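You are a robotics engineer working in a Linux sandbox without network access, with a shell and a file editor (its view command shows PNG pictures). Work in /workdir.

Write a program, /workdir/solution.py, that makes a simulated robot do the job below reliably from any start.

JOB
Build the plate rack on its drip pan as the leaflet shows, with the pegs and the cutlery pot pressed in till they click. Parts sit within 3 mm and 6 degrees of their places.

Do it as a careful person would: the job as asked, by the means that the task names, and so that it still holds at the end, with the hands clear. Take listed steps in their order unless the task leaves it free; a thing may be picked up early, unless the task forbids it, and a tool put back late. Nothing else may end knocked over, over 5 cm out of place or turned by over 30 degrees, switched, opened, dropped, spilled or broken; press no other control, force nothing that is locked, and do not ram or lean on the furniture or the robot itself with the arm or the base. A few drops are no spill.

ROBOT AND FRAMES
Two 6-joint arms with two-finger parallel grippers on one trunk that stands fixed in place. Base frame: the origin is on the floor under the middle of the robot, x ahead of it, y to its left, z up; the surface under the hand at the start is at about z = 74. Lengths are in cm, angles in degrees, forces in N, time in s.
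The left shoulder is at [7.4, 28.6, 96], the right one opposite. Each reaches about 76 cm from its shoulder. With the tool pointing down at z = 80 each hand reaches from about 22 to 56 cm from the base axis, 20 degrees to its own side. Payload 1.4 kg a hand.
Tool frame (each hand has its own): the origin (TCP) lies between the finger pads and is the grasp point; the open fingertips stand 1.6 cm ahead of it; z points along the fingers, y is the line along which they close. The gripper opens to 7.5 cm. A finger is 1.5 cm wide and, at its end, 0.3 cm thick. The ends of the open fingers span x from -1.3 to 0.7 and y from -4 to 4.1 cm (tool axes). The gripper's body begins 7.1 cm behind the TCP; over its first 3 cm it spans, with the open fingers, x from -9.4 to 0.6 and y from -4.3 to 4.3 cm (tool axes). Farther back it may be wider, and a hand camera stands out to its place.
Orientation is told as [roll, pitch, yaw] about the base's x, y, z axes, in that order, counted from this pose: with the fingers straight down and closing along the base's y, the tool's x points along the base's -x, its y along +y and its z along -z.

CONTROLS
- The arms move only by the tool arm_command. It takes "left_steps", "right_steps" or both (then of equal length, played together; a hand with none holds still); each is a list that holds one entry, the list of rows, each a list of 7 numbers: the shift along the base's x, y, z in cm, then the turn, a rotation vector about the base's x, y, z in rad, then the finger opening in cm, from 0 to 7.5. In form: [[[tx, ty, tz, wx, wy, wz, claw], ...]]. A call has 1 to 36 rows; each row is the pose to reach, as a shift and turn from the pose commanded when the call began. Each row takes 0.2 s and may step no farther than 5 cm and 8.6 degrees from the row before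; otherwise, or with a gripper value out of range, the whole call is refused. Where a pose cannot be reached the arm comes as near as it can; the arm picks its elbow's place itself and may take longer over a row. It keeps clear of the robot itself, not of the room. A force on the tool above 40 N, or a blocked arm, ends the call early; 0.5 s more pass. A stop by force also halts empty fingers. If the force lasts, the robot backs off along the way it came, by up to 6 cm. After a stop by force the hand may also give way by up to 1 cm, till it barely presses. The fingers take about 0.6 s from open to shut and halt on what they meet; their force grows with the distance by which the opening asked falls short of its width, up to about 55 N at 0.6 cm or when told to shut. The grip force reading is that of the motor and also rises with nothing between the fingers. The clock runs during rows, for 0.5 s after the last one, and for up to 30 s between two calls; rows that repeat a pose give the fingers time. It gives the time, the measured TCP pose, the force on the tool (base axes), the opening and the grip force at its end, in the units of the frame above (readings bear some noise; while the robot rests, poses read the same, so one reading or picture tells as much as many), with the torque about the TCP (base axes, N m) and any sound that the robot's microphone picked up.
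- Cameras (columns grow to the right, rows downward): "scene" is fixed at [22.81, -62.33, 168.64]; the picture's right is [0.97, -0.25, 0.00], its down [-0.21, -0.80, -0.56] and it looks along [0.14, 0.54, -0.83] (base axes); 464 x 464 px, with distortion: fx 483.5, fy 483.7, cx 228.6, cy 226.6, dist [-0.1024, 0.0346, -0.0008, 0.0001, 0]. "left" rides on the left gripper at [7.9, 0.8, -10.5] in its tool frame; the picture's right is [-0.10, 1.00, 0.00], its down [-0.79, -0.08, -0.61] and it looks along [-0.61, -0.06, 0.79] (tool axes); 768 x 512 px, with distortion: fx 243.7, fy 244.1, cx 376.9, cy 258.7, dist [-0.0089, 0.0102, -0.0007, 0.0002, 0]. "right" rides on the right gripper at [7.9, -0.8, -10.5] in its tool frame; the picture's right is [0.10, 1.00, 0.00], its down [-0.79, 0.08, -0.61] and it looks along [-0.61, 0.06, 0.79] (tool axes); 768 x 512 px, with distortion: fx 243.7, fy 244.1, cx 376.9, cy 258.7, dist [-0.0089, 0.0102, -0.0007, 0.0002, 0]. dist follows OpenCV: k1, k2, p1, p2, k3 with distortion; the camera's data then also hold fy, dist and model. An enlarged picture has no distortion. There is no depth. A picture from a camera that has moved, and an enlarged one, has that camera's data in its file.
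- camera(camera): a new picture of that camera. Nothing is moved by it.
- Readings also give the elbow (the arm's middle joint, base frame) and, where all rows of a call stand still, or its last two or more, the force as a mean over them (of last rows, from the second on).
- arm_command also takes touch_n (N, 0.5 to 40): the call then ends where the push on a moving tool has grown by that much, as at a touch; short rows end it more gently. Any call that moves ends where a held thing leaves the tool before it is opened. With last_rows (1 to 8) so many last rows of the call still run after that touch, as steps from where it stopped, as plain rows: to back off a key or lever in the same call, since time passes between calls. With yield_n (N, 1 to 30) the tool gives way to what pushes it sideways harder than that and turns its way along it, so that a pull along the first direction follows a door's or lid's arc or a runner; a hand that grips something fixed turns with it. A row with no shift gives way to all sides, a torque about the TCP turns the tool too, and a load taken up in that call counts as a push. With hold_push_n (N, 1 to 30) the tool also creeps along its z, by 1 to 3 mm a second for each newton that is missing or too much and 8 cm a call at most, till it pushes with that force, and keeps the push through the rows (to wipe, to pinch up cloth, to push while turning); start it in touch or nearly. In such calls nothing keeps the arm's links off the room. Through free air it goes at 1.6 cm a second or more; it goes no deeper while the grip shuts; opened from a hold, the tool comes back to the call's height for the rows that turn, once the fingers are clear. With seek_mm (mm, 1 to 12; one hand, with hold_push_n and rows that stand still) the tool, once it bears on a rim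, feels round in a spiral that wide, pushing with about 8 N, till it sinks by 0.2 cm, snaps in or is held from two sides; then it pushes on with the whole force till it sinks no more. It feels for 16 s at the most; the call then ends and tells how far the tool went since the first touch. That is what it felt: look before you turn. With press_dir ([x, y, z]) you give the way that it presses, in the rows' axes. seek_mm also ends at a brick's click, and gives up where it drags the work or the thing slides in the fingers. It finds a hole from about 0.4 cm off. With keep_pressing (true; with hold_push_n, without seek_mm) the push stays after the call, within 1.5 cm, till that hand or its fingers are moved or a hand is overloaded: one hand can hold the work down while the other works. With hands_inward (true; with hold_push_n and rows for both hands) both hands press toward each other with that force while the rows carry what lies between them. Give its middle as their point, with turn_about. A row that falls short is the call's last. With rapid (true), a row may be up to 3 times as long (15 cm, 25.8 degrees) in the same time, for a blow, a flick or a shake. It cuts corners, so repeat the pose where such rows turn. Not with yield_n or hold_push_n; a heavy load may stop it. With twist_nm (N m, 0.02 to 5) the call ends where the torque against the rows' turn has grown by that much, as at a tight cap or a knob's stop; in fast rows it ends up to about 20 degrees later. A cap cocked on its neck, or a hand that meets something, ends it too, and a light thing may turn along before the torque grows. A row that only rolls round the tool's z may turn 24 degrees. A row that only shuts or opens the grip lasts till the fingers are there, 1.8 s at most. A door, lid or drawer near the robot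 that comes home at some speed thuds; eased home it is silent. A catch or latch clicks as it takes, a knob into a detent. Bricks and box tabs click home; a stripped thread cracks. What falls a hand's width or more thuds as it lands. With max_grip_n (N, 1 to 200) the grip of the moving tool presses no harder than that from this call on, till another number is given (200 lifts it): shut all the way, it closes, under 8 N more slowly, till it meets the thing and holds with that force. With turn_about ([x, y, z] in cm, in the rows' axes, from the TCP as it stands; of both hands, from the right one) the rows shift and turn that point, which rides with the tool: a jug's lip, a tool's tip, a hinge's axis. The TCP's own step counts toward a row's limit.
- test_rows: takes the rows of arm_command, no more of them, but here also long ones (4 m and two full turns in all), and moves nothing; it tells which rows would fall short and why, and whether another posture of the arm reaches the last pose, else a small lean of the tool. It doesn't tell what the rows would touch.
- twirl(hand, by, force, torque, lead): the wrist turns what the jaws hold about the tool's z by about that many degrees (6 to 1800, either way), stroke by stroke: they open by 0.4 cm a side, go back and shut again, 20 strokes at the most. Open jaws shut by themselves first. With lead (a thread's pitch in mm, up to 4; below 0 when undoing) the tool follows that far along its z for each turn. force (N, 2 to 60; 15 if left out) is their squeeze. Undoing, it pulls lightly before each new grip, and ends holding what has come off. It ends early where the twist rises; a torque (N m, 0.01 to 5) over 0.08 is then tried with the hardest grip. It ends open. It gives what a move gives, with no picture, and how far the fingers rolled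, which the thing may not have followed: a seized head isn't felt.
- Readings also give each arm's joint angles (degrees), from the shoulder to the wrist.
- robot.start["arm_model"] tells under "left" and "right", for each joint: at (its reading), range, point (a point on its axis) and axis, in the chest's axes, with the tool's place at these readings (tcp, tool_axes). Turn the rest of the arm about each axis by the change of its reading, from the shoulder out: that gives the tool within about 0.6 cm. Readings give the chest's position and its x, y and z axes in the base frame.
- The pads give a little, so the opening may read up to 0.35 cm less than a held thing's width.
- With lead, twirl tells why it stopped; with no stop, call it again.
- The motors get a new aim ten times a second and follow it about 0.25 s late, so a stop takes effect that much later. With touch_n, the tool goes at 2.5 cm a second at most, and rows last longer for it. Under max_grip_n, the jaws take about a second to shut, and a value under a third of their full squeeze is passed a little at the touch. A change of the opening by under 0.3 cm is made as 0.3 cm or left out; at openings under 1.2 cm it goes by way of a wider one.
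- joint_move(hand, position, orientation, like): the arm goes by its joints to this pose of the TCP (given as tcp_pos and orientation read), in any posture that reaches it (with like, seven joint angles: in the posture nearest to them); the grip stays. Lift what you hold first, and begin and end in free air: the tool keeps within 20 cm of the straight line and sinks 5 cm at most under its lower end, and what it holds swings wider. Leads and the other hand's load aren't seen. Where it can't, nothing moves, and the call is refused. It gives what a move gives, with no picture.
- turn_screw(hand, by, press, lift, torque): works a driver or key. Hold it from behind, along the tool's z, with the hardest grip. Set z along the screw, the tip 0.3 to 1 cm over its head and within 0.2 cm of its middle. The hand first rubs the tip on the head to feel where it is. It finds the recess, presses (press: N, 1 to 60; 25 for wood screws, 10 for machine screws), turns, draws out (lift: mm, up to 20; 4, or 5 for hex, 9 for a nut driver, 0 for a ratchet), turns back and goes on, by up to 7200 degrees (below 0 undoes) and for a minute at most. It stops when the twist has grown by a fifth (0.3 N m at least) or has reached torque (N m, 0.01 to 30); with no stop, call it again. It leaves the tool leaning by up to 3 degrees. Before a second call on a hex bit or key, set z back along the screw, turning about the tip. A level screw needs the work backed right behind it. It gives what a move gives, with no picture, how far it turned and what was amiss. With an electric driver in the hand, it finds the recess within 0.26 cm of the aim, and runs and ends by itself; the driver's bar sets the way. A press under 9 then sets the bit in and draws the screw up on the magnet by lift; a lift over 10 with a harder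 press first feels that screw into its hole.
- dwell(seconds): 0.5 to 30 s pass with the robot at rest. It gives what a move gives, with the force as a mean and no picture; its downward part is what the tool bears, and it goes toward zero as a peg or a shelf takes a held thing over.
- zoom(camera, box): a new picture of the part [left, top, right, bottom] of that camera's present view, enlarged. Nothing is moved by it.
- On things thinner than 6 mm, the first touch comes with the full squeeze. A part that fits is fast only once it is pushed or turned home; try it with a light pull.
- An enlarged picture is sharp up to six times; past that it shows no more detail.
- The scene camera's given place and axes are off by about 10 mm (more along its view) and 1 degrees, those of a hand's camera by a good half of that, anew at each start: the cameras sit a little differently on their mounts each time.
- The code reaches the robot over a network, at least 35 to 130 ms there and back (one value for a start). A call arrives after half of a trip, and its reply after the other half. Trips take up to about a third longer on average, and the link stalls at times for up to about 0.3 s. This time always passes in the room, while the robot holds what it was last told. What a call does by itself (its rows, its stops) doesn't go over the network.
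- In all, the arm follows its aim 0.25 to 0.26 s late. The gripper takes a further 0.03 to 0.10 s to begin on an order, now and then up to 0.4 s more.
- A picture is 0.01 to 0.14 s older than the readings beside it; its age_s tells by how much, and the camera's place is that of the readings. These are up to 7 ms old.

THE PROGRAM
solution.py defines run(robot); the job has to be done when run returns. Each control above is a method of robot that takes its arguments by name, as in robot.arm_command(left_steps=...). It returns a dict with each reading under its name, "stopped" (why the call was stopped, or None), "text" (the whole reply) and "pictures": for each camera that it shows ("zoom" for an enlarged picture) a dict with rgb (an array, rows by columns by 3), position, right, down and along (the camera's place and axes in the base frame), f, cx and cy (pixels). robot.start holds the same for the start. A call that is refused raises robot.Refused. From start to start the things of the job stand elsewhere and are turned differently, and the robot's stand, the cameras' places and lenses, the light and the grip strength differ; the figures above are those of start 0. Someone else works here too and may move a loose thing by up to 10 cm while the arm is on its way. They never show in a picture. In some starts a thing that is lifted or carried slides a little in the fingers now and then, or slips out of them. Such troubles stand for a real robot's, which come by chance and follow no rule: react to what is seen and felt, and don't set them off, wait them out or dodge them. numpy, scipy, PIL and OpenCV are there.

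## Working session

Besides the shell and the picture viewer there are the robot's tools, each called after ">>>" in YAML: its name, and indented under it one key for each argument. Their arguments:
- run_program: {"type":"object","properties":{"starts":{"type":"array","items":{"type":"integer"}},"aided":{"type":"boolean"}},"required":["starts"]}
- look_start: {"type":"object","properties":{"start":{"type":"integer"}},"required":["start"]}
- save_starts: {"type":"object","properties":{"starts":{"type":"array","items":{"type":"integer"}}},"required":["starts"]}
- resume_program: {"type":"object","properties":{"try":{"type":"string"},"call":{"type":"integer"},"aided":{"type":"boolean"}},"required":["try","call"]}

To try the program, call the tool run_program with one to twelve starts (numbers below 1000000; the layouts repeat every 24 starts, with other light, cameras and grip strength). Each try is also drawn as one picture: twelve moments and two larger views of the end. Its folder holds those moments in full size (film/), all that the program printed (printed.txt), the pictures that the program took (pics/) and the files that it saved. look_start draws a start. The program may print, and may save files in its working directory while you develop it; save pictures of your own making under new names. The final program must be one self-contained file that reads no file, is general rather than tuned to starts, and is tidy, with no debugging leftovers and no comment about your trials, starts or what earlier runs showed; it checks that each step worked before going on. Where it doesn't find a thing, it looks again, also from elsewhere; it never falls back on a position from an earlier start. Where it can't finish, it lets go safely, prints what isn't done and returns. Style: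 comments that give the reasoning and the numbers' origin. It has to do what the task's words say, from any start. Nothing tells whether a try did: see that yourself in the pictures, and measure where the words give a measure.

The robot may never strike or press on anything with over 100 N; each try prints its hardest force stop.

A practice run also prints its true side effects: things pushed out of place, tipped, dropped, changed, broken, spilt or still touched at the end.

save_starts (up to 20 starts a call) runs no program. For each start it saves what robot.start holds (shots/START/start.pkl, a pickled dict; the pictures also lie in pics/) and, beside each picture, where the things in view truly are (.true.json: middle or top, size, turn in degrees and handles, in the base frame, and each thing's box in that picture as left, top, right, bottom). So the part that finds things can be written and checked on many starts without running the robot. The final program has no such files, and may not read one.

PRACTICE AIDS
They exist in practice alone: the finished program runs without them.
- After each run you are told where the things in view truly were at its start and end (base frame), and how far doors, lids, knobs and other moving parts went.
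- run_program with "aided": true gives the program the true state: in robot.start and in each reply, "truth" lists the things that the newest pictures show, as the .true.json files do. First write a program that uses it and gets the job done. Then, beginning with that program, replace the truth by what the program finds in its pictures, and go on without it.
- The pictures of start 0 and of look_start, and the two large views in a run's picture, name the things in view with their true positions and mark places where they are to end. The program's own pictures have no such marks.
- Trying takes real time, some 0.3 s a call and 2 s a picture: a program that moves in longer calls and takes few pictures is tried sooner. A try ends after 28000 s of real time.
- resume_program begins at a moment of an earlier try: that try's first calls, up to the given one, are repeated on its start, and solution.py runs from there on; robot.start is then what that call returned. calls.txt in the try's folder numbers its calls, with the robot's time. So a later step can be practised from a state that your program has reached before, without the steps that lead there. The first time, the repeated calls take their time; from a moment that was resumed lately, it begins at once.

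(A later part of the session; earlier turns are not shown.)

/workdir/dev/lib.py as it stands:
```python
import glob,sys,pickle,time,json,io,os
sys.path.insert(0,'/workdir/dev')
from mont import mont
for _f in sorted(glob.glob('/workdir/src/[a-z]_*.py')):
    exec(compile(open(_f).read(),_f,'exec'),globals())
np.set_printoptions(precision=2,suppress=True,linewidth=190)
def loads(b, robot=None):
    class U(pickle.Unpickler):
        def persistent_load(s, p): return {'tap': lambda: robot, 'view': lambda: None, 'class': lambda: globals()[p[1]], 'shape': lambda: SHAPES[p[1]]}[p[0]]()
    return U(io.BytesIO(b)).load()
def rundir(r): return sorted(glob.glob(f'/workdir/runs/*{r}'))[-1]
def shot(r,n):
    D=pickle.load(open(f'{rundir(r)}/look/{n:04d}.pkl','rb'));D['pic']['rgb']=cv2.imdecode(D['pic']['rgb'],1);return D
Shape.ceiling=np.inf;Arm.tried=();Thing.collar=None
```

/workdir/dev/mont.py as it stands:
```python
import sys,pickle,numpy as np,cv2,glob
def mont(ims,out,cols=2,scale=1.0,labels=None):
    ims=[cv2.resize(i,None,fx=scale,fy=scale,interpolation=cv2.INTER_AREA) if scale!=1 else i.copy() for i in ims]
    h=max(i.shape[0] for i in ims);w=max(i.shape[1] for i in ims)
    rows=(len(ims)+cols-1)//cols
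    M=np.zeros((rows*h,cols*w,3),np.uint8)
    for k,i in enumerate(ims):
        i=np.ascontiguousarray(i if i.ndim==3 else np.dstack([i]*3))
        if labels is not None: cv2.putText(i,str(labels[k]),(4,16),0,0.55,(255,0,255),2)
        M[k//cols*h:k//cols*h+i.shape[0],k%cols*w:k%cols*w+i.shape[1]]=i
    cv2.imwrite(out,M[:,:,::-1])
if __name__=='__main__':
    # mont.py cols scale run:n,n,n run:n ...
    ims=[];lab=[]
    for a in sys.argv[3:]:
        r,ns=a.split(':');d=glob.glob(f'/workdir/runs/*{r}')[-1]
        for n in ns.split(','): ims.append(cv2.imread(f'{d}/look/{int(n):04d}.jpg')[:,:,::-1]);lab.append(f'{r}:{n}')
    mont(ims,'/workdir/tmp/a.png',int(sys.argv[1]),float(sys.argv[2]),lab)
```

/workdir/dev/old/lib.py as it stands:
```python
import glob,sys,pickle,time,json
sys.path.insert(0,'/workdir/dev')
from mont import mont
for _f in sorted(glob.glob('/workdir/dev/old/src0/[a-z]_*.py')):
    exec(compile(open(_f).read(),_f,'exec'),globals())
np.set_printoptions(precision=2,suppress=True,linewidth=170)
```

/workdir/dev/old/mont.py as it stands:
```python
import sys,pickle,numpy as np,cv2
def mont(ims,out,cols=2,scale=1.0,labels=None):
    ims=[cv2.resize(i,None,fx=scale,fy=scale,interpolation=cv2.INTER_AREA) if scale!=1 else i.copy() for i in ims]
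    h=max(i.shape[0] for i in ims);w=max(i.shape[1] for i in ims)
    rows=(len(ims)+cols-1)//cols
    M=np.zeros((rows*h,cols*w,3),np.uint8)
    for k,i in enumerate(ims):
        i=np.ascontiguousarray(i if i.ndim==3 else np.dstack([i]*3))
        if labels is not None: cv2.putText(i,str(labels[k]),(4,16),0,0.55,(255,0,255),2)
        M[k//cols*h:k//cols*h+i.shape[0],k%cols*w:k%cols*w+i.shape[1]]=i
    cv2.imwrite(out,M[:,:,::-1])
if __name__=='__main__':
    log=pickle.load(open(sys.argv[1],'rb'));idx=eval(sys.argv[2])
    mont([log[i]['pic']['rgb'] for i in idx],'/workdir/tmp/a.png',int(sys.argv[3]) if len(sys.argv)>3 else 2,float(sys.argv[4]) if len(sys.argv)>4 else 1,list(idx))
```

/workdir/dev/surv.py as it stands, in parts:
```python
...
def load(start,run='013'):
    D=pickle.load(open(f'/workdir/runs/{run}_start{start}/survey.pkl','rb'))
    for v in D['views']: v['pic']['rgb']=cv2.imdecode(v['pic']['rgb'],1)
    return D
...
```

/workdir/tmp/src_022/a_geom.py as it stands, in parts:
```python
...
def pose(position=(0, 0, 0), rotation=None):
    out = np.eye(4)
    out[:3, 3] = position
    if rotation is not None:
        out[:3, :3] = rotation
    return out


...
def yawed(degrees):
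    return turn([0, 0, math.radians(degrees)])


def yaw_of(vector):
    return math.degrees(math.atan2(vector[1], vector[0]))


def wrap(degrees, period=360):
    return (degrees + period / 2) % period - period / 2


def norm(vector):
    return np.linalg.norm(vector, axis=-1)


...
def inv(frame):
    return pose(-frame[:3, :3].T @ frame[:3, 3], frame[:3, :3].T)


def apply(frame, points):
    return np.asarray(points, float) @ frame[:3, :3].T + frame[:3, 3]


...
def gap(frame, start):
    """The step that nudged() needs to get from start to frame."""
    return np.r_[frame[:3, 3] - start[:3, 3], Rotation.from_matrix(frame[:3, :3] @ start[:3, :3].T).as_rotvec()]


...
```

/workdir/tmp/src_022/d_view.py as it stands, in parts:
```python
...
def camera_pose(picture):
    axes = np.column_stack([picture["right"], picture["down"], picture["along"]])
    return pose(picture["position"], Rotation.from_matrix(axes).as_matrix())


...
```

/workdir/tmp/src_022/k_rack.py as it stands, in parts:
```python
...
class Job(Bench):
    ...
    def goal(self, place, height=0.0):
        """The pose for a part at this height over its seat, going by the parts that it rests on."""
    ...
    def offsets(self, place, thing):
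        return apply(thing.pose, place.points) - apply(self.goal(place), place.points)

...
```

```bash
cd /workdir; cat > dev/barerr.py <<'EOF'
exec(open('/workdir/dev/lib.py').read())
r=sys.argv[1];a,b=map(int,sys.argv[2:4])
for f in sorted(glob.glob(rundir(r)+'/look/*.pkl')):
    n=int(f[-8:-4])
    if not a<=n<=b: continue
    D=pickle.load(open(f,'rb')); j=loads(D['post']);T=D['truth']
    pl=next((p for p in j.places if not p.thing),None)
    if not pl or pl.pressed or j.pan not in j.world.things: continue
    ths=[t for t in j.world.things if t.kind==pl.kind and t not in j.pan.riders]
    if not ths: continue
    t=min(ths,key=lambda t:norm(t.pose[:3,3]-j.goal(pl)[:3,3]))
    if norm(t.pose[:3,3]-j.goal(pl)[:3,3])>3: continue
    pan=[x for x in T if 'pan' in x['name']];tt=[x for x in T if pl.kind.split()[-1] in x['name']]
    if not pan or not tt: continue
    c=apply(t.pose,(0,0,1.85 if pl.kind=='foot' else .89));x=min(tt,key=lambda x:norm(x['centre']-c))
    yaw=pan[0]['yaw']+(180 if abs(wrap(pan[0]['yaw']-yaw_of(j.pan.frame[:,0])))>90 else 0)
    g=apply(pl.local,(0,0,1.85 if pl.kind=='foot' else .89))
    lt=(np.array(x['centre'])-pan[0]['centre'])@yawed(yaw)+[0,0,.7]-g;le=apply(inv(j.pan.frame),c)-g
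    print(n,pl.name,'H' if t.holder else ' ','true',lt,'tilt',x['tilt'],'est',le,'err',le-lt,'off',j.offsets(pl,t).round(2).tolist())
EOF
python dev/barerr.py 022_start26 50 145; python dev/barerr.py 022_start30 60 130;  python dev/barerr.py 022_start34 40 200
```

```text
52 left foot H true [-0.   -0.1   1.25] tilt 0 est [-0.02 -0.06  1.24] err [-0.02  0.04 -0.01] off [[-0.07, 0.02, 1.26], [-0.07, 0.01, 1.22]]
54 left foot H true [-0.   -0.1   1.05] tilt 0 est [-0.01 -0.12  1.03] err [-0.01 -0.02 -0.02] off [[-0.13, 0.02, 1.07], [-0.13, 0.01, 0.99]]
56 left foot H true [-0.    0.    0.95] tilt 0 est [-0.    0.01  0.99] err [-0.    0.01  0.04] off [[-0.0, -0.0, 1.03], [-0.0, 0.01, 0.95]]
59 left foot H true [-0.    0.3   0.25] tilt 2 est [0.07 0.24 0.34] err [ 0.07 -0.06  0.09] off [[0.27, -0.06, 0.2], [0.27, -0.07, 0.49]]
61 left foot H true [-0.    0.1   0.65] tilt 2 est [0.01 0.08 0.75] err [ 0.01 -0.02  0.1 ] off [[0.12, 0.0, 0.59], [0.12, 0.0, 0.91]]
63 left foot H true [-0.1   0.2   1.05] tilt 1 est [-0.1   0.12  1.06] err [-0.   -0.08  0.01] off [[0.14, 0.07, 0.97], [0.14, 0.14, 1.15]]
65 left foot H true [-0.1   0.1   1.05] tilt 1 est [-0.06  0.08  1.13] err [ 0.04 -0.02  0.08] off [[0.1, 0.04, 1.06], [0.1, 0.09, 1.19]]
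67 left foot H true [-0.    0.1   1.05] tilt 1 est [-0.01  0.03  1.08] err [-0.01 -0.07  0.03] off [[0.03, -0.0, 1.05], [0.03, 0.03, 1.1]]
71 left foot H true [-0.    0.1  -0.05] tilt 0 est [0.01 0.03 0.06] err [ 0.01 -0.07  0.11] off [[0.02, -0.02, 0.1], [0.02, 0.01, 0.03]]
75 left foot   true [-0.    0.1  -0.05] tilt 0 est [ 0.01 -0.17  0.28] err [ 0.01 -0.27  0.33] off [[-0.19, -0.01, 0.36], [-0.19, 0.01, 0.2]]
78 left foot   true [-0.    0.1  -0.05] tilt 0 est [ 0.01 -0.15  0.29] err [ 0.01 -0.25  0.34] off [[-0.17, -0.02, 0.4], [-0.18, -0.0, 0.19]]
80 left foot   true [-0.    0.1  -0.05] tilt 0 est [ 0.01 -0.12  0.23] err [ 0.01 -0.22  0.28] off [[-0.14, -0.02, 0.29], [-0.14, 0.0, 0.17]]
85 left foot H true [-0.1   0.    2.85] tilt 0 est [-0.06 -0.08  2.96] err [ 0.04 -0.08  0.11] off [[-0.07, 0.07, 2.95], [-0.07, 0.07, 2.97]]
89 left foot H true [-0.3   0.1   1.35] tilt 0 est [-0.28 -0.    1.46] err [ 0.02 -0.1   0.11] off [[0.01, 0.24, 1.43], [0.01, 0.33, 1.49]]
91 left foot H true [-0.1   0.    0.95] tilt 0 est [-0.07 -0.06  1.1 ] err [ 0.03 -0.06  0.15] off [[-0.06, 0.08, 1.08], [-0.06, 0.07, 1.11]]
93 left foot H true [-0.1   0.1   0.85] tilt 0 est [-0.02  0.04  0.98] err [ 0.08 -0.06  0.13] off [[0.04, 0.03, 0.96], [0.04, 0.01, 0.99]]
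96 left foot H true [-0.    0.5   0.25] tilt 2 est [0.06 0.37 0.35] err [ 0.06 -0.13  0.1 ] off [[0.41, -0.04, 0.18], [0.41, -0.1, 0.52]]
98 left foot H true [-0.    0.4   0.55] tilt 1 est [0.08 0.25 0.69] err [ 0.08 -0.15  0.14] off [[0.29, -0.05, 0.52], [0.29, -0.1, 0.85]]
100 left foot H true [-0.    0.2   1.05] tilt 1 est [0.01 0.15 1.14] err [ 0.01 -0.05  0.09] off [[0.17, -0.03, 1.08], [0.17, -0.0, 1.19]]
102 left foot H true [-0.1   0.    0.85] tilt 0 est [-0.04 -0.06  0.98] err [ 0.06 -0.06  0.13] off [[-0.06, 0.02, 0.96], [-0.06, 0.06, 1.0]]
106 left foot H true [-0.1   0.1  -0.05] tilt 0 est [-0.02 -0.03  0.11] err [ 0.08 -0.13  0.16] off [[-0.03, 0.02, 0.14], [-0.03, 0.03, 0.09]]
110 left foot   true [-0.1   0.1  -0.05] tilt 0 est [ 0.01 -0.01  0.24] err [ 0.11 -0.11  0.29] off [[-0.02, -0.03, 0.27], [-0.02, 0.0, 0.21]]
113 left foot   true [-0.1   0.1  -0.05] tilt 0 est [0.   0.03 0.16] err [ 0.1  -0.07  0.21] off [[0.03, -0.04, 0.19], [0.03, 0.02, 0.14]]
116 left foot   true [-0.1   0.1  -0.05] tilt 0 est [-0.03 -0.03  0.17] err [ 0.07 -0.13  0.22] off [[-0.05, 0.01, 0.25], [-0.05, 0.07, 0.1]]
121 left foot H true [-0.1   0.    2.85] tilt 0 est [-0.04 -0.06  2.99] err [ 0.06 -0.06  0.14] off [[-0.09, 0.03, 3.13], [-0.09, 0.09, 2.86]]
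125 left foot H true [-0.    0.2   1.35] tilt 1 est [-0.04  0.08  1.56] err [-0.04 -0.12  0.21] off [[0.1, 0.03, 1.5], [0.1, 0.06, 1.62]]
127 left foot H true [-0.1   0.1   0.95] tilt 1 est [-0.04  0.04  1.15] err [ 0.06 -0.06  0.2 ] off [[0.05, 0.03, 1.11], [0.05, 0.07, 1.18]]
129 left foot H true [-0.1   0.1   0.85] tilt 1 est [-0.08 -0.02  1.03] err [ 0.02 -0.12  0.18] off [[-0.01, 0.1, 1.03], [-0.02, 0.08, 1.03]]
132 left foot H true [-0.1   0.   -0.05] tilt 0 est [-0.09 -0.07  0.15] err [ 0.01 -0.07  0.2 ] off [[-0.08, 0.11, 0.22], [-0.08, 0.08, 0.07]]
136 left foot   true [-0.1   0.   -0.05] tilt 0 est [-0.05 -0.    0.1 ] err [ 0.05 -0.    0.15] off [[-0.01, 0.06, 0.12], [-0.01, 0.05, 0.08]]
62 left foot   true [-0.04 -0.08 -0.05] tilt 0 est [-0.02  0.02  0.06] err [0.02 0.11 0.11] off [[0.01, -0.0, 0.12], [0.01, 0.04, -0.0]]
74 right foot H true [0.09 0.4  0.85] tilt 1 est [0.05 0.1  1.08] err [-0.04 -0.29  0.23] off [[0.1, -0.07, 1.05], [0.1, -0.05, 1.11]]
76 right foot H true [0.09 0.4  0.85] tilt 1 est [0.05 0.16 1.01] err [-0.04 -0.24  0.16] off [[0.15, -0.09, 0.99], [0.16, -0.03, 1.03]]
78 right foot H true [0.09 0.4  0.75] tilt 1 est [0.   0.13 0.89] err [-0.09 -0.27  0.14] off [[0.12, -0.06, 0.9], [0.13, 0.01, 0.89]]
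80 right foot H true [-0.01  0.38  0.65] tilt 1 est [-0.01  0.09  0.84] err [ 0.   -0.29  0.19] off [[0.08, -0.04, 0.84], [0.09, 0.01, 0.84]]
83 right foot H true [0.   0.28 0.25] tilt 2 est [-0.01  0.05  0.45] err [-0.02 -0.23  0.2 ] off [[0.07, -0.0, 0.37], [0.07, 0.0, 0.52]]
85 right foot H true [-0.08  0.17  0.45] tilt 1 est [-0.11 -0.06  0.58] err [-0.03 -0.23  0.13] off [[-0.03, 0.14, 0.52], [-0.03, 0.11, 0.64]]
87 right foot H true [-0.08  0.17  1.05] tilt 1 est [-0.09 -0.02  1.15] err [-0.01 -0.19  0.1 ] off [[0.0, 0.1, 1.11], [0.0, 0.09, 1.19]]
89 right foot H true [0.02 0.18 1.05] tilt 1 est [-0.06 -0.    1.16] err [-0.07 -0.18  0.11] off [[0.01, 0.06, 1.12], [0.01, 0.05, 1.19]]
93 right foot H true [-0.08  0.17 -0.05] tilt 0 est [-0.07 -0.03  0.07] err [ 0.01 -0.19  0.12] off [[-0.03, 0.08, 0.13], [-0.03, 0.07, 0.01]]
97 right foot   true [-0.08  0.17 -0.05] tilt 0 est [-0.07 -0.09  0.15] err [ 0.01 -0.26  0.2 ] off [[-0.1, 0.1, 0.26], [-0.11, 0.1, 0.04]]
101 right foot   true [-0.08  0.17 -0.05] tilt 0 est [-0.06 -0.02  0.08] err [ 0.02 -0.19  0.13] off [[-0.03, 0.07, 0.16], [-0.03, 0.07, -0.0]]
104 right foot   true [-0.08  0.17 -0.05] tilt 0 est [-0.05 -0.02  0.07] err [ 0.03 -0.18  0.12] off [[-0.03, 0.05, 0.14], [-0.02, 0.07, -0.0]]
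109 right foot H true [ 0.05 -0.02  2.45] tilt 0 est [ 0.07 -0.18  2.51] err [ 0.02 -0.17  0.06] off [[-0.22, -0.1, 2.59], [-0.21, -0.05, 2.43]]
113 right foot H true [-0.18  0.15  1.45] tilt 1 est [-0.09  0.    1.49] err [ 0.09 -0.15  0.04] off [[0.01, 0.06, 1.48], [0.02, 0.11, 1.5]]
115 right foot H true [-0.06  0.07  1.05] tilt 1 est [-0.05 -0.04  1.12] err [ 0.02 -0.11  0.07] off [[-0.03, 0.03, 1.12], [-0.03, 0.08, 1.13]]
119 right foot H true [-0.08  0.17  0.05] tilt 1 est [-0.05 -0.    0.05] err [ 0.03 -0.17  0.  ] off [[-0.01, 0.03, 0.08], [-0.0, 0.07, 0.02]]
123 right foot   true [-0.08  0.17 -0.05] tilt 0 est [-0.07  0.02  0.03] err [ 0.   -0.15  0.08] off [[0.02, 0.07, 0.07], [0.02, 0.09, -0.01]]
55 left foot H true [-0.11 -0.03  1.25] tilt 1 est [-0.09 -0.09  1.25] err [ 0.03 -0.06  0.  ] off [[-0.08, 0.14, 1.23], [-0.08, 0.04, 1.27]]
57 left foot H true [-0.11 -0.03  1.05] tilt 0 est [-0.11 -0.05  1.1 ] err [ 0.   -0.01  0.05] off [[-0.04, 0.13, 1.1], [-0.04, 0.11, 1.11]]
59 left foot H true [-0.02  0.07  1.05] tilt 0 est [-0.03  0.06  1.05] err [-0.01 -0.01 -0.  ] off [[0.06, 0.01, 1.04], [0.06, 0.06, 1.06]]
63 left foot H true [-0.11 -0.03 -0.05] tilt 0 est [-0.07 -0.04  0.02] err [ 0.05 -0.01  0.07] off [[-0.04, 0.05, 0.04], [-0.04, 0.11, 0.0]]
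67 left foot   true [-0.01 -0.03 -0.05] tilt 0 est [-0.02  0.01  0.01] err [-0.01  0.04  0.06] off [[-0.0, -0.03, 0.03], [0.01, 0.1, -0.02]]
79 right foot H true [-0.08  0.02  0.95] tilt 0 est [-0.11  0.07  1.  ] err [-0.02  0.05  0.05] off [[0.07, 0.13, 1.05], [0.07, 0.09, 0.95]]
81 right foot H true [-0.18 -0.08  0.65] tilt 0 est [-0.18 -0.08  0.71] err [0.   0.   0.06] off [[-0.08, 0.22, 0.78], [-0.09, 0.18, 0.64]]
83 right foot H true [-0.28 -0.09  0.65] tilt 0 est [-0.25 -0.02  0.65] err [0.03 0.07 0.  ] off [[-0.01, 0.24, 0.67], [-0.01, 0.3, 0.64]]
85 right foot H true [-0.08  0.02  0.95] tilt 0 est [-0.04  0.12  0.95] err [ 0.04  0.09 -0.  ] off [[0.12, 0.01, 0.92], [0.13, 0.07, 0.97]]
87 right foot H true [0.11 0.13 1.25] tilt 1 est [0.12 0.2  1.21] err [ 0.01  0.06 -0.04] off [[0.2, -0.16, 1.14], [0.21, -0.11, 1.28]]
89 right foot H true [-0.17 -0.18  0.75] tilt 0 est [-0.17 -0.13  0.78] err [-0.    0.05  0.03] off [[-0.12, 0.17, 0.79], [-0.12, 0.2, 0.78]]
92 right foot H true [0.01 0.03 0.65] tilt 1 est [0.08 0.07 0.65] err [ 0.06  0.04 -0.  ] off [[0.07, -0.11, 0.62], [0.07, -0.07, 0.68]]
94 right foot H true [0.11 0.03 1.05] tilt 1 est [0.18 0.16 0.99] err [ 0.06  0.12 -0.06] off [[0.15, -0.24, 0.96], [0.15, -0.16, 1.03]]
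96 right foot H true [ 0.02 -0.07  1.05] tilt 1 est [-0.    0.03  1.05] err [-0.02  0.1   0.  ] off [[0.03, -0.05, 1.03], [0.04, 0.04, 1.07]]
98 right foot H true [0.01 0.03 0.65] tilt 1 est [0.03 0.08 0.68] err [0.02 0.05 0.03] off [[0.09, -0.04, 0.63], [0.09, -0.03, 0.72]]
100 right foot H true [0.11 0.03 1.05] tilt 1 est [0.1  0.11 0.98] err [-0.02  0.08 -0.07] off [[0.1, -0.11, 0.98], [0.1, -0.1, 0.98]]
102 right foot H true [-0.27 -0.19  1.05] tilt 0 est [-0.27 -0.13  1.05] err [ 0.01  0.06 -0.  ] off [[-0.12, 0.31, 1.07], [-0.12, 0.28, 1.02]]
104 right foot H true [-0.27 -0.19  1.05] tilt 1 est [-0.24 -0.09  1.06] err [0.03 0.09 0.01] off [[-0.08, 0.26, 1.07], [-0.08, 0.24, 1.06]]
106 right foot H true [0.11 0.13 1.55] tilt 2 est [0.09 0.22 1.47] err [-0.02  0.09 -0.08] off [[0.22, -0.13, 1.42], [0.22, -0.13, 1.53]]
108 right foot H true [-0.28 -0.09  0.95] tilt 1 est [-0.24 -0.01  0.98] err [0.04 0.07 0.03] off [[-0.0, 0.25, 0.99], [-0.0, 0.24, 0.96]]
111 right foot H true [-0.18  0.02  0.45] tilt 2 est [-0.14  0.11  0.41] err [ 0.04  0.09 -0.04] off [[0.07, 0.15, 0.65], [0.06, 0.13, 0.16]]
113 right foot H true [-0.18  0.02  0.85] tilt 2 est [-0.17  0.05  0.87] err [0.01 0.03 0.02] off [[0.0, 0.19, 1.16], [-0.01, 0.17, 0.58]]
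115 right foot H true [ 0.13 -0.17  1.05] tilt 1 est [ 0.16 -0.12  0.98] err [ 0.03  0.04 -0.07] off [[-0.15, -0.14, 1.04], [-0.15, -0.16, 0.92]]
117 right foot H true [ 0.13 -0.27  0.95] tilt 1 est [ 0.14 -0.14  0.91] err [ 0.01  0.12 -0.04] off [[-0.17, -0.13, 0.97], [-0.17, -0.15, 0.85]]
119 right foot H true [0.41 0.05 1.45] tilt 1 est [0.42 0.17 1.43] err [ 0.    0.12 -0.02] off [[0.15, -0.45, 1.37], [0.15, -0.43, 1.49]]
121 right foot H true [ 0.03 -0.17  0.85] tilt 1 est [ 0.04 -0.09  0.77] err [ 0.01  0.09 -0.08] off [[-0.09, -0.02, 0.77], [-0.09, -0.03, 0.77]]
123 right foot H true [ 0.22 -0.06  1.15] tilt 1 est [0.22 0.03 1.1 ] err [-0.    0.09 -0.05] off [[0.02, -0.24, 1.08], [0.02, -0.2, 1.13]]
126 right foot H true [ 0.12 -0.07  0.55] tilt 1 est [0.2  0.07 0.56] err [0.08 0.13 0.01] off [[0.05, -0.23, 0.56], [0.05, -0.18, 0.56]]
128 right foot H true [ 0.12 -0.07  0.65] tilt 1 est [0.15 0.04 0.65] err [ 0.03  0.1  -0.  ] off [[0.01, -0.15, 0.69], [0.02, -0.13, 0.6]]
130 right foot H true [0.01 0.03 0.85] tilt 1 est [0.04 0.12 0.79] err [ 0.03  0.09 -0.06] off [[0.1, -0.07, 0.84], [0.11, -0.02, 0.75]]
134 right foot H true [0.01 0.03 0.05] tilt 1 est [0.   0.13 0.02] err [-0.01  0.1  -0.03] off [[0.12, 0.01, 0.03], [0.12, -0.03, -0.0]]
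138 right foot   true [ 0.01  0.03 -0.05] tilt 0 est [-0.   -0.06  0.05] err [-0.02 -0.09  0.1 ] off [[-0.07, 0.07, 0.1], [-0.08, -0.04, -0.0]]
151 back rail H true [-0.06  0.01  2.11] tilt 0 est [-0.03  0.05  2.07] err [ 0.02  0.04 -0.04] off [[0.03, 0.02, 2.17], [0.08, 0.02, 2.02]]
153 back rail H true [-0.15 -0.2   1.51] tilt 0 est [-0.06 -0.19  1.55] err [0.09 0.01 0.04] off [[-0.16, 0.06, 1.6], [-0.2, 0.06, 1.55]]
155 back rail H true [0.04 0.11 1.91] tilt 0 est [0.12 0.09 1.92] err [ 0.08 -0.02  0.01] off [[0.12, -0.14, 1.91], [0.06, -0.14, 1.99]]
157 back rail H true [-0.15 -0.2   1.61] tilt 0 est [-0.05 -0.2   1.59] err [ 0.1   0.   -0.02] off [[-0.16, 0.05, 1.66], [-0.23, 0.06, 1.59]]
159 back rail H true [-0.05 -0.09  2.01] tilt 0 est [ 0.05 -0.06  2.02] err [0.1  0.04 0.01] off [[-0.03, -0.05, 2.03], [-0.09, -0.05, 2.07]]
161 back rail H true [0.04 0.01 1.51] tilt 1 est [0.09 0.02 1.55] err [0.05 0.01 0.04] off [[0.05, -0.1, 1.5], [-0.01, -0.1, 1.65]]
163 back rail H true [-0.15 -0.2   1.91] tilt 1 est [-0.02 -0.16  1.95] err [0.12 0.04 0.04] off [[-0.11, 0.03, 1.89], [-0.19, 0.04, 2.06]]
165 back rail H true [0.14 0.12 2.41] tilt 1 est [0.21 0.18 2.44] err [0.07 0.06 0.03] off [[0.21, -0.23, 2.35], [0.12, -0.22, 2.59]]
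167 back rail H true [0.04 0.11 2.11] tilt 1 est [0.16 0.14 2.12] err [0.13 0.03 0.01] off [[0.12, -0.16, 2.08], [0.13, -0.16, 2.22]]
169 back rail H true [-0.15 -0.2   1.71] tilt 0 est [-0.01 -0.15  1.73] err [0.13 0.05 0.02] off [[-0.16, 0.04, 1.77], [-0.16, 0.04, 1.76]]
171 back rail H true [0.04 0.11 2.11] tilt 0 est [0.17 0.11 2.07] err [ 0.13  0.   -0.04] off [[0.1, -0.16, 2.05], [0.1, -0.16, 2.13]]
173 back rail H true [-0.25 -0.2   1.61] tilt 0 est [-0.14 -0.17  1.59] err [ 0.11  0.03 -0.02] off [[-0.19, 0.17, 1.71], [-0.15, 0.17, 1.52]]
181 back rail H true [-0.06  0.01  0.01] tilt 1 est [0.07 0.05 0.  ] err [ 0.13  0.04 -0.01] off [[0.09, -0.07, 0.01], [0.02, -0.07, 0.05]]
185 back rail   true [-0.06  0.01  0.01] tilt 0 est [-0.03  0.06  0.06] err [0.02 0.05 0.05] off [[0.07, 0.03, 0.13], [0.02, 0.03, 0.05]]
197 middle rail H true [-0.09 -0.11  2.11] tilt 0 est [-0.04 -0.13  2.16] err [ 0.06 -0.03  0.05] off [[-0.2, 0.07, 2.2], [-0.14, 0.07, 2.19]]
199 middle rail H true [-0.09 -0.11  1.91] tilt 0 est [-0.02 -0.09  1.95] err [0.08 0.02 0.04] off [[-0.12, 0.05, 2.01], [-0.12, 0.05, 1.96]]
```

```bash
cd /workdir; dev/lg 022_start34 76 182 | grep -E "steer|line_up|lower|back_off" | cut -c1-150; python - <<'EOF'
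import pickle
C=pickle.load(open('/workdir/runs/022_start34/calls.pkl','rb'))
import numpy as np
np.set_printoptions(precision=2,suppress=True,linewidth=200)
for n in range(77,125):
    name,k,o=C[n-1]
    if name=='arm_command':
        r=k['left_steps'][0]; print(n,len(r),np.array(r[-1][:3]),np.degrees(r[-1][3:6]),o['left_tcp_pos'],o['left_joint angles'],o.get('left_mean force') or o['left_ft_force'])
EOF
```

```text
  [80] steer [0.08 0.11 0.01] -> [-0.05  0.17 -0.21] F [ 1.4 -1.5 -0.7] play 0.14
  [82] steer [-0.07  0.18 -0.27] -> [-0.01  0.21 -0.27] F [ 0.3 -1.  -0.7] play 0.14
  [84] steer [-0.01  0.24 -0.34] -> [ 0.11 -0.   -0.03] F [ 3.9 -6.7 -1.8] play 0.09
  [86] steer [ 0.12  0.03 -0.06] -> [ 0.16 -0.1   0.13] F [-0.9  1.6 -1.8] play 0.14
  [88] steer [ 0.19 -0.14  0.19] -> [-0.11  0.16 -0.2 ] F [ 2.6 -4.1 -1.6] play 0.02
  [90] steer [-0.12  0.18 -0.22] -> [-0.06  0.12 -0.07] F [ 0.9 -1.8 -1.9] play 0.04
   line_up -> None [[-0.06, 0.1, 0.92], [-0.06, 0.15, 0.94]] tilt 0.1 F [ 0.9 -1.8 -1.9] 
  [91] steer* [-0.06  0.12  0.88] -> [ 0.05 -0.06  0.54] F [-2.2  3.2  0.5] play -0.00
   lower -> False [[0.07, -0.11, 0.62], [0.07, -0.07, 0.68]] tilt 0.3 F [-2.2  3.2  0.5] 
  [93] steer [ 0.    0.   -0.44] -> [ 0.08 -0.14  0.02] F [-0.2 -0.3 -1.8] play -0.12
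   back_off -> None [[0.15, -0.26, 1.08], [0.15, -0.22, 1.04]] tilt 0.4 F [-0.2 -0.3 -1.8] 
  [95] steer [ 0.14 -0.2  -0.01] -> [ 0.03 -0.01  0.06] F [ 2.4 -5.4 -0.8] play -0.05
   line_up -> None [[0.03, -0.05, 1.03], [0.04, 0.04, 1.07]] tilt 0.2 F [ 2.4 -5.4 -0.8] 
  [97] steer* [ 0.03 -0.01  1.  ] -> [0.06 0.01 0.51] F [-1.2  0.7 -0.6] play 0.00
   lower -> False [[0.09, -0.04, 0.63], [0.09, -0.03, 0.72]] tilt 0.3 F [-1.2  0.7 -0.6] 
  [99] steer [ 0.    0.   -0.43] -> [ 0.05 -0.12  0.01] F [ 0.2 -0.2 -1.9] play -0.02
   back_off -> None [[0.14, -0.16, 1.1], [0.13, -0.18, 1.02]] tilt 0.3 F [ 0.2 -0.2 -1.9] 
  [101] steer [ 0.08 -0.27 -0.02] -> [-0.12  0.11  0.04] F [ 1.8 -3.4 -2.3] play -0.14
  [103] steer [-0.13  0.12  0.05] -> [-0.08  0.1   0.05] F [-0.1 -0.6 -1. ] play -0.14
  [105] steer [-0.1   0.09  0.06] -> [ 0.18 -0.22  0.39] F [-2.4  5.4  0.1] play -0.14
  [107] steer [ 0.19 -0.26  0.46] -> [0.01 0.04 0.06] F [ 2.1 -2.9 -1.3] play 0.13
   line_up -> None [[-0.0, 0.25, 0.99], [-0.0, 0.24, 0.96]] tilt 0.2 F [ 2.1 -2.9 -1.3] 
  [109] steer* [-0.02  0.08  0.93] -> [-0.01  0.04  0.36] F [-0.9  1.   4.6] play 0.14
  [110] steer* [-0.01  0.04  0.69] -> [0.03 0.01 0.54] F [-0.2 -0.2  5.7] play 0.04
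   lower -> False [[0.07, 0.15, 0.65], [0.06, 0.13, 0.16]] tilt 1.8 F [-0.2 -0.2  5.7] 
  [112] steer [ 0.    0.   -0.82] -> [-0.01 -0.   -0.15] F [ 2.2 -4.2 -1.9] play -0.06
   back_off -> None [[0.06, 0.15, 1.23], [0.05, 0.12, 0.85]] tilt 1.4 F [ 2.2 -4.2 -1.9] 
  [114] steer [ 0.1   0.33 -0.05] -> [-0.19  0.1  -0.13] F [-1.8  3.2 -1.4] play 0.14
  [116] steer [-0.11  0.01 -0.  ] -> [-0.07 -0.05  0.04] F [ 2.4 -2.4 -1.5] play 0.14
  [118] steer [-0.13  0.03 -0.08] -> [ 0.13 -0.25  0.34] F [-2.8  5.6 -0.3] play 0.14
  [120] steer [ 0.16 -0.27  0.42] -> [-0.04  0.1  -0.17] F [ 0.5 -2.6 -1.4] play 0.03
  [122] steer [-0.07  0.13 -0.23] -> [ 0.03 -0.05  0.05] F [-2.9  3.5 -0.3] play -0.09
   line_up -> None [[0.02, -0.24, 1.08], [0.02, -0.2, 1.13]] tilt 0.2 F [-2.9  3.5 -0.3] 
  [124] steer* [ 0.03 -0.07  1.05] -> [-0.02  0.01  0.4 ] F [ 0.8 -3.1  6. ] play -0.14
  [125] steer* [-0.02  0.01  0.73] -> [ 0.04 -0.03  0.65] F [-4.5  5.7  7.2] play -0.05
   lower -> False [[0.05, -0.23, 0.56], [0.05, -0.18, 0.56]] tilt 0.0 F [-4.5  5.7  7.2] 
  [127] steer [ 0.    0.   -0.45] -> [ 0.02 -0.01 -0.17] F [-0.6  1.7 -1.3] play -0.13
   back_off -> None [[0.07, -0.22, 0.84], [0.08, -0.2, 0.83]] tilt 0.1 F [-0.6  1.7 -1.3] 
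  [129] steer [-0.13 -0.13 -0.34] -> [-0.01 -0.04 -0.17] F [-0.1  0.4 -1.9] play -0.14
   line_up -> None [[0.1, -0.07, 0.84], [0.11, -0.02, 0.75]] tilt 0.4 F [-0.1  0.4 -1.9] 
  [131] steer* [-0.04 -0.04  0.75] -> [-0.08  0.1   0.15] F [ 1.1 -2.7 -1.2] play -0.14
  [132] steer* [-0.08  0.1   0.48] -> [-0.03  0.05  0.26] F [-0.5  0.4  1. ] play -0.10
  [133] steer* [-0.03  0.05  0.59] -> [-0.04  0.05  0.54] F [-0.5 -2.3  4.2] play -0.10
   lower -> True [[0.12, 0.01, 0.03], [0.12, -0.03, -0.0]] tilt 0.2 F [-0.5 -2.3  4.2] 
  [135] steer* [0. 0. 0.] -> [ 0.01 -0.01  0.09] F [ 1.2 -3.7 -1.1] play -0.13
  [141] steer [0.28 0.27 0.3 ] -> [0.02 0.02 0.02] F [ 0.9  0.8 -0.1] play 0.14
  [144] steer [ 0.   -0.2   0.14] -> [-0.04 -0.04  0.1 ] F [ 0.6 -0.2 -1.2] play -0.14
  [152] steer [0.07 0.01 0.15] -> [-0.12  0.05 -0.3 ] F [ 0.5  0.1 -2.6] play -0.14
  [154] steer [-0.17  0.05 -0.37] -> [ 0.06 -0.12 -0.03] F [-2.9  2.3 -1.2] play -0.14
  [156] steer [ 0.09 -0.13  0.  ] -> [-0.14  0.03 -0.25] F [ 4.9 -2.7 -1.3] play -0.06
  [158] steer [-0.18  0.05 -0.33] -> [-0.04 -0.02  0.09] F [-0.4 -0.5 -2.4] play -0.14
   line_up -> None [[-0.03, -0.05, 2.03], [-0.09, -0.05, 2.07]] tilt 0.1 F [-0.4 -0.5 -2.4] 
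  [160] steer* [-0.06 -0.05  1.05] -> [ 0.   -0.06  0.49] F [-0.7  0.1 -0.2] play -0.14
   lower -> False [[0.05, -0.1, 1.5], [-0.01, -0.1, 1.65]] tilt 0.5 F [-0.7  0.1 -0.2] 
  [162] steer [ 0.    0.   -0.44] -> [-0.18  0.11  0.06] F [ 4.7 -3.  -1.3] play -0.04
   back_off -> None [[-0.11, 0.0, 2.03], [-0.18, 0.01, 2.05]] tilt 0.6 F [ 4.7 -3.  -1.3] 
  [164] steer [-0.17  0.05  0.03] -> [ 0.13 -0.15  0.44] F [-5.   2.9 -1.1] play 0.02
  [166] steer [ 0.14 -0.2   0.52] -> [ 0.15 -0.16  0.22] F [-0.3  0.2 -0.1] play -0.14
  [168] steer [ 0.13 -0.15  0.2 ] -> [-0.11  0.02 -0.14] F [ 2.1 -2.2 -0.8] play -0.03
  [170] steer [-0.14  0.04 -0.19] -> [ 0.1  -0.12  0.1 ] F [-3.   1.9  0. ] play -0.07
  [172] steer [ 0.1  -0.16  0.14] -> [-0.14  0.12 -0.3 ] F [-0.5  0.2 -1.1] play -0.02
  [174] steer [-0.15  0.15 -0.34] -> [-0.09  0.08 -0.22] F [ 4.1 -3.2 -1.9] play -0.07
   line_up -> None [[-0.1, 0.09, 1.78], [-0.09, 0.09, 1.67]] tilt 0.4 F [ 4.1 -3.2 -1.9] 
  [175] steer* [-0.09  0.08  0.73] -> [ 0.02 -0.05  0.2 ] F [ 2.8 -1.4  0.1] play -0.05
  [176] steer* [ 0.02 -0.05  0.53] -> [ 0.05 -0.05  0.31] F [ 1.9 -1.5 -1.2] play 0.05
  [177] steer* [ 0.05 -0.05  0.64] -> [ 0.01 -0.03  0.3 ] F [ 0.4 -0.7  0.9] play 0.03
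  [178] steer* [ 0.01 -0.03  0.63] -> [ 0.01 -0.03  0.21] F [ 1.5 -1.7 -0.2] play 0.02
  [179] steer* [ 0.01 -0.03  0.54] -> [ 0.   -0.02  0.4 ] F [-0.1  0.7  0.8] play 0.04
  [180] steer* [ 0.   -0.02  0.73] -> [ 0.02 -0.01  0.59] F [ 1.1 -0.2  4.4] play 0.04
   lower -> True [[0.09, -0.07, 0.01], [0.02, -0.07, 0.05]] tilt 0.6 F [ 1.1 -0.2  4.4] 
  [182] steer* [0. 0. 0.] -> [ 0.03 -0.07  0.1 ] F [-2.9  1.7 -1. ] play -0.09
78 7 [-0.27 -0.07 -6.04] [ 0.08 -0.14  0.1 ] [38.53, -16.12, 78.03] [57.9, 67.0, 0.0, 47.3, 47.1, 112.3, 54.3] [-0.3, -0.8, 0.5]
80 3 [-0.05 -0.08 -0.04] [-0.24 -0.2   0.06] [38.39, -16.06, 77.81] [58.0, 66.9, 0.0, 47.9, 46.8, 112.4, 54.4] [1.4, -1.5, -0.7]
82 3 [ 0.04 -0.11  0.19] [-0.34 -0.31  0.08] [38.44, -16.03, 77.8] [58.0, 66.7, 0.0, 48.5, 46.3, 112.8, 54.6] [0.3, -1.0, -0.7]
84 3 [ 0.04 -0.13  0.24] [-0.36 -0.07 -0.08] [38.61, -16.23, 78.11] [58.0, 66.5, 0.0, 48.2, 46.1, 112.8, 54.6] [3.9, -6.7, -1.8]
86 3 [-0.09 -0.03  0.04] [-0.12  0.13 -0.15] [38.62, -16.37, 78.29] [58.1, 66.5, 0.0, 47.8, 46.2, 112.8, 54.6] [-0.9, 1.6, -1.8]
88 3 [ 0.    0.19 -0.15] [0.12 0.32 0.05] [38.4, -16.01, 77.88] [57.9, 65.8, 0.0, 50.1, 45.1, 112.5, 54.6] [2.6, -4.1, -1.6]
90 3 [ 0.12 -0.07  0.13] [-0.08 -0.02  0.  ] [38.44, -16.07, 78.02] [57.9, 65.7, 0.0, 50.1, 45.1, 112.5, 54.6] [0.9, -1.8, -1.9]
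91 4 [ 0.04 -0.08 -0.91] [ 0.01  0.05 -0.08] [38.58, -16.23, 77.67] [57.9, 66.5, 0.0, 49.3, 44.8, 112.5, 54.6] [-2.2, 3.2, 0.5]
93 4 [ 0.06 -0.04  0.97] [-0.18 -0.18  0.11] [38.75, -16.3, 78.13] [57.8, 66.3, 0.0, 48.6, 45.5, 112.5, 54.6] [-0.2, -0.3, -1.8]
95 3 [-0.15  0.12  0.02] [ 0.22  0.19 -0.34] [38.57, -16.15, 78.19] [57.9, 65.9, 0.0, 49.3, 45.5, 112.5, 54.6] [2.4, -5.4, -0.8]
97 4 [-0.06 -0.03 -0.98] [ 0.04  0.09 -0.23] [38.55, -16.16, 77.69] [57.9, 66.1, 0.0, 50.0, 44.4, 112.5, 54.2] [-1.2, 0.7, -0.6]
99 4 [0.08 0.04 0.93] [ 0.01 -0.24  0.02] [38.62, -16.26, 78.14] [57.9, 66.1, 0.0, 49.0, 45.4, 112.5, 54.2] [0.2, -0.2, -1.9]
101 3 [0.04 0.29 0.02] [-0.08  0.02  0.1 ] [38.52, -15.8, 78.18] [57.7, 65.1, 0.0, 50.8, 44.9, 112.5, 54.0] [1.8, -3.4, -2.3]
103 3 [ 0.08 -0.07 -0.04] [-0.25 -0.07  0.08] [38.57, -15.82, 78.17] [57.7, 64.8, 0.0, 51.4, 44.3, 112.3, 54.1] [-0.1, -0.6, -1.0]
105 3 [ 0.05 -0.06 -0.04] [-0.04 -0.01  0.04] [38.85, -16.13, 78.5] [57.6, 65.0, 0.0, 50.5, 44.3, 112.3, 54.1] [-2.4, 5.4, 0.1]
107 3 [-0.35  0.02 -0.31] [ 0.43  0.24 -0.28] [38.44, -15.99, 78.1] [57.9, 65.3, 0.0, 50.6, 44.8, 112.3, 54.1] [2.1, -2.9, -1.3]
109 4 [ 0.   -0.09 -0.9 ] [-0.14 -0.09 -0.02] [38.43, -16.05, 77.52] [58.0, 65.9, 0.0, 50.8, 43.9, 112.4, 54.1] [-0.9, 1.0, 4.6]
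110 3 [ 0.1   0.08 -0.34] [0.01 0.01 0.14] [38.54, -16.02, 77.37] [57.8, 65.9, 0.0, 51.1, 43.4, 112.4, 53.8] [-0.2, -0.2, 5.7]
112 5 [0.12 0.09 1.36] [ 0.16 -0.1  -0.1 ] [38.66, -15.93, 78.06] [57.7, 65.4, 0.0, 50.6, 44.5, 112.4, 53.8] [2.2, -4.2, -1.9]
114 4 [-0.25 -0.45  0.  ] [-0.26 -2.08 -0.08] [38.21, -16.28, 77.98] [58.7, 64.5, 0.0, 52.9, 42.2, 113.8, 54.1] [-1.8, 3.2, -1.4]
116 3 [ 0.04  0.03 -0.05] [ 0.25 -0.19  0.02] [38.26, -16.34, 78.03] [58.7, 64.5, 0.0, 52.9, 42.1, 113.8, 54.1] [2.4, -2.4, -1.5]
118 3 [ 0.1  -0.05  0.09] [ 0.05 -0.31  0.02] [38.51, -16.62, 78.44] [58.8, 64.7, 0.0, 51.7, 42.5, 114.4, 54.1] [-2.8, 5.6, -0.3]
120 3 [ 0.07  0.31 -0.29] [0.34 0.26 0.18] [38.4, -16.19, 77.85] [58.6, 64.6, 0.0, 53.0, 41.9, 114.4, 54.0] [0.5, -2.6, -1.4]
122 3 [ 0.12 -0.03  0.17] [-0.16  0.    0.1 ] [38.6, -16.29, 78.13] [58.5, 64.7, 0.0, 52.3, 42.4, 114.4, 54.2] [-2.9, 3.5, -0.3]
124 5 [-0.07  0.01 -1.03] [ 0.11  0.11 -0.12] [38.57, -16.2, 77.48] [58.5, 65.1, 0.0, 53.0, 41.3, 114.4, 54.2] [0.8, -3.1, 6.0]
```

```bash
cd /workdir; cat > tmp/t7.py <<'EOF'
exec(open('/workdir/dev/lib.py').read())
r='022_start34'
C=pickle.load(open(rundir(r)+'/calls.pkl','rb'))
for n in range(79,124):
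    try: D=shot(r,n)
    except: continue
    j=loads(D['post']);a=j.arms[D['side']=='right']
    print(n,gap(camera_pose(D['pic'])@inv(a.given_mount),a.read)*[1,1,1,57,57,57],D['pic'].get('age_s'),C[n-2][2]['t'])
print(C[104][2]['text'])
EOF
python tmp/t7.py; ls dev tmp | head -100
```

```text
79 [ 0.   -0.01 -0.09  0.04  0.01  0.1 ] 0.052 124.9
81 [-0.    0.02 -0.05  0.01 -0.01  0.09] 0.051 126.5
83 [ 0.02  0.01 -0.05 -0.02  0.01  0.1 ] 0.031 128.3
85 [-0.02  0.02 -0.09  0.02 -0.01  0.09] 0.049 129.9
87 [ 0.01 -0.03 -0.05  0.02  0.01  0.06] 0.053 131.5
89 [ 0.01 -0.01 -0.04 -0.01 -0.05  0.07] 0.031 133.1
92 [ 0.01 -0.02 -0.05 -0.01 -0.01  0.06] 0.052 136.2
94 [-0.01  0.03 -0.06 -0.02 -0.01  0.02] 0.03 138.0
96 [ 0.02 -0.   -0.06  0.01  0.01  0.07] 0.027 139.6
98 [-0.01 -0.03 -0.06 -0.04 -0.    0.06] 0.022 141.3
100 [ 0.01  0.03 -0.08  0.02 -0.02  0.13] 0.043 143.2
102 [ 0.02  0.02 -0.04 -0.03 -0.03  0.1 ] 0.024 144.8
104 [ 0.02  0.02 -0.03 -0.02  0.03  0.04] 0.024 146.3
106 [ 0.01  0.01 -0.06 -0.05 -0.03  0.05] 0.048 147.8
108 [-0.01  0.03 -0.07  0.05  0.04  0.1 ] 0.046 149.5
111 [ 0.01  0.01 -0.06  0.   -0.    0.03] 0.027 152.4
113 [ 0.   -0.01 -0.05 -0.03  0.03  0.04] 0.035 154.5
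115 [ 0.07 -0.1   0.04 -0.17 -0.14  0.06] 0.027 156.5
117 [ 0.02  0.   -0.06  0.03 -0.02  0.09] 0.041 158.1
119 [ 0.01 -0.   -0.04 -0.03 -0.01  0.05] 0.029 159.7
121 [ 0.02 -0.01 -0.06  0.03  0.03  0.13] 0.049 161.2
123 [-0.02  0.   -0.06 -0.02  0.05  0.06] 0.024 162.9
t: 147.8
left_tcp_pos: [38.85, -16.13, 78.5]
left_orientation: [-4.6, -29.4, 1.7]
left_ft_force: [-2.4, 5.4, 0.1]
left_torque: [-0.01, -0.01, 0.01]
left_grip_width: 2.32
left_gripper_force: 55.6
left_joint angles: [57.6, 65.0, 0.0, 50.5, 44.3, 112.3, 54.1]
left_elbow: [19.9, 8.09, 107.19]
right_tcp_pos: [21.42, -54.44, 99.82]
right_orientation: [-0.9, -14.6, -54.6]
right_ft_force: [0.6, -0.8, 0.7]
right_torque: [0.06, 0.01, -0.01]
right_grip_width: 7.5
right_gripper_force: 0.0
right_joint angles: [-57.2, -0.2, 0.0, 99.9, 65.6, 90.2, -2.5]
right_elbow: [6.98, -31.6, 122.4]
left joints allow a turn about the tool's z of: [180.0, -60.0]
chest position: [-0.01, -0.02, 96.02]
chest axes: [[1.0, 0.0, 0.0], [0.0, 1.0, 0.0], [0.0, 0.0, 1.0]]
dev:
__pycache__
barerr.py
build.py
calls.py
crop.py
dbg.py
exp_build1.py
exp_press1.py
exp_step.py
exp_survey.py
harness.py
hooks.py
layouts.py
lg
lib.py
mont.py
old
passes.py
pegerr.py
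relook.py
resurvey.py
scan.py
surv.py
t_find.py

tmp:
R.pkl
a.png
b4.txt
big.py
c.py
crop.py
e.py
e1.py
e2.py
e3.py
e4.py
ed.py
f0.png
f1.png
f10.png
f11.png
f2.png
f3.png
f4.png
f5.png
f6.png
f7.png
f8.png
f9.png
fing.pkl
j
lag.pkl
lagfit.py
lay.py
lug.py
mem.log
o1
o1.txt
o2
o2.txt
p1.png
p2.png
pin.py
pot0.pkl
pot1.pkl
pot10.pkl
pot11.pkl
pot2.pkl
pot3.pkl
pot4.pkl
pot5.pkl
pot6.pkl
pot7.pkl
pot8.pkl
pot9.pkl
s1.py
s10.py
s11.py
s12.py
s2.py
s3.py
s4.py
s5.py
s6.py
s7.py
s8.py
s9.py
scenes.png
src_016
src_021
src_022
t.py
t1.py
t2.py
t3.py
t5.py
t6.py
t7.py
```

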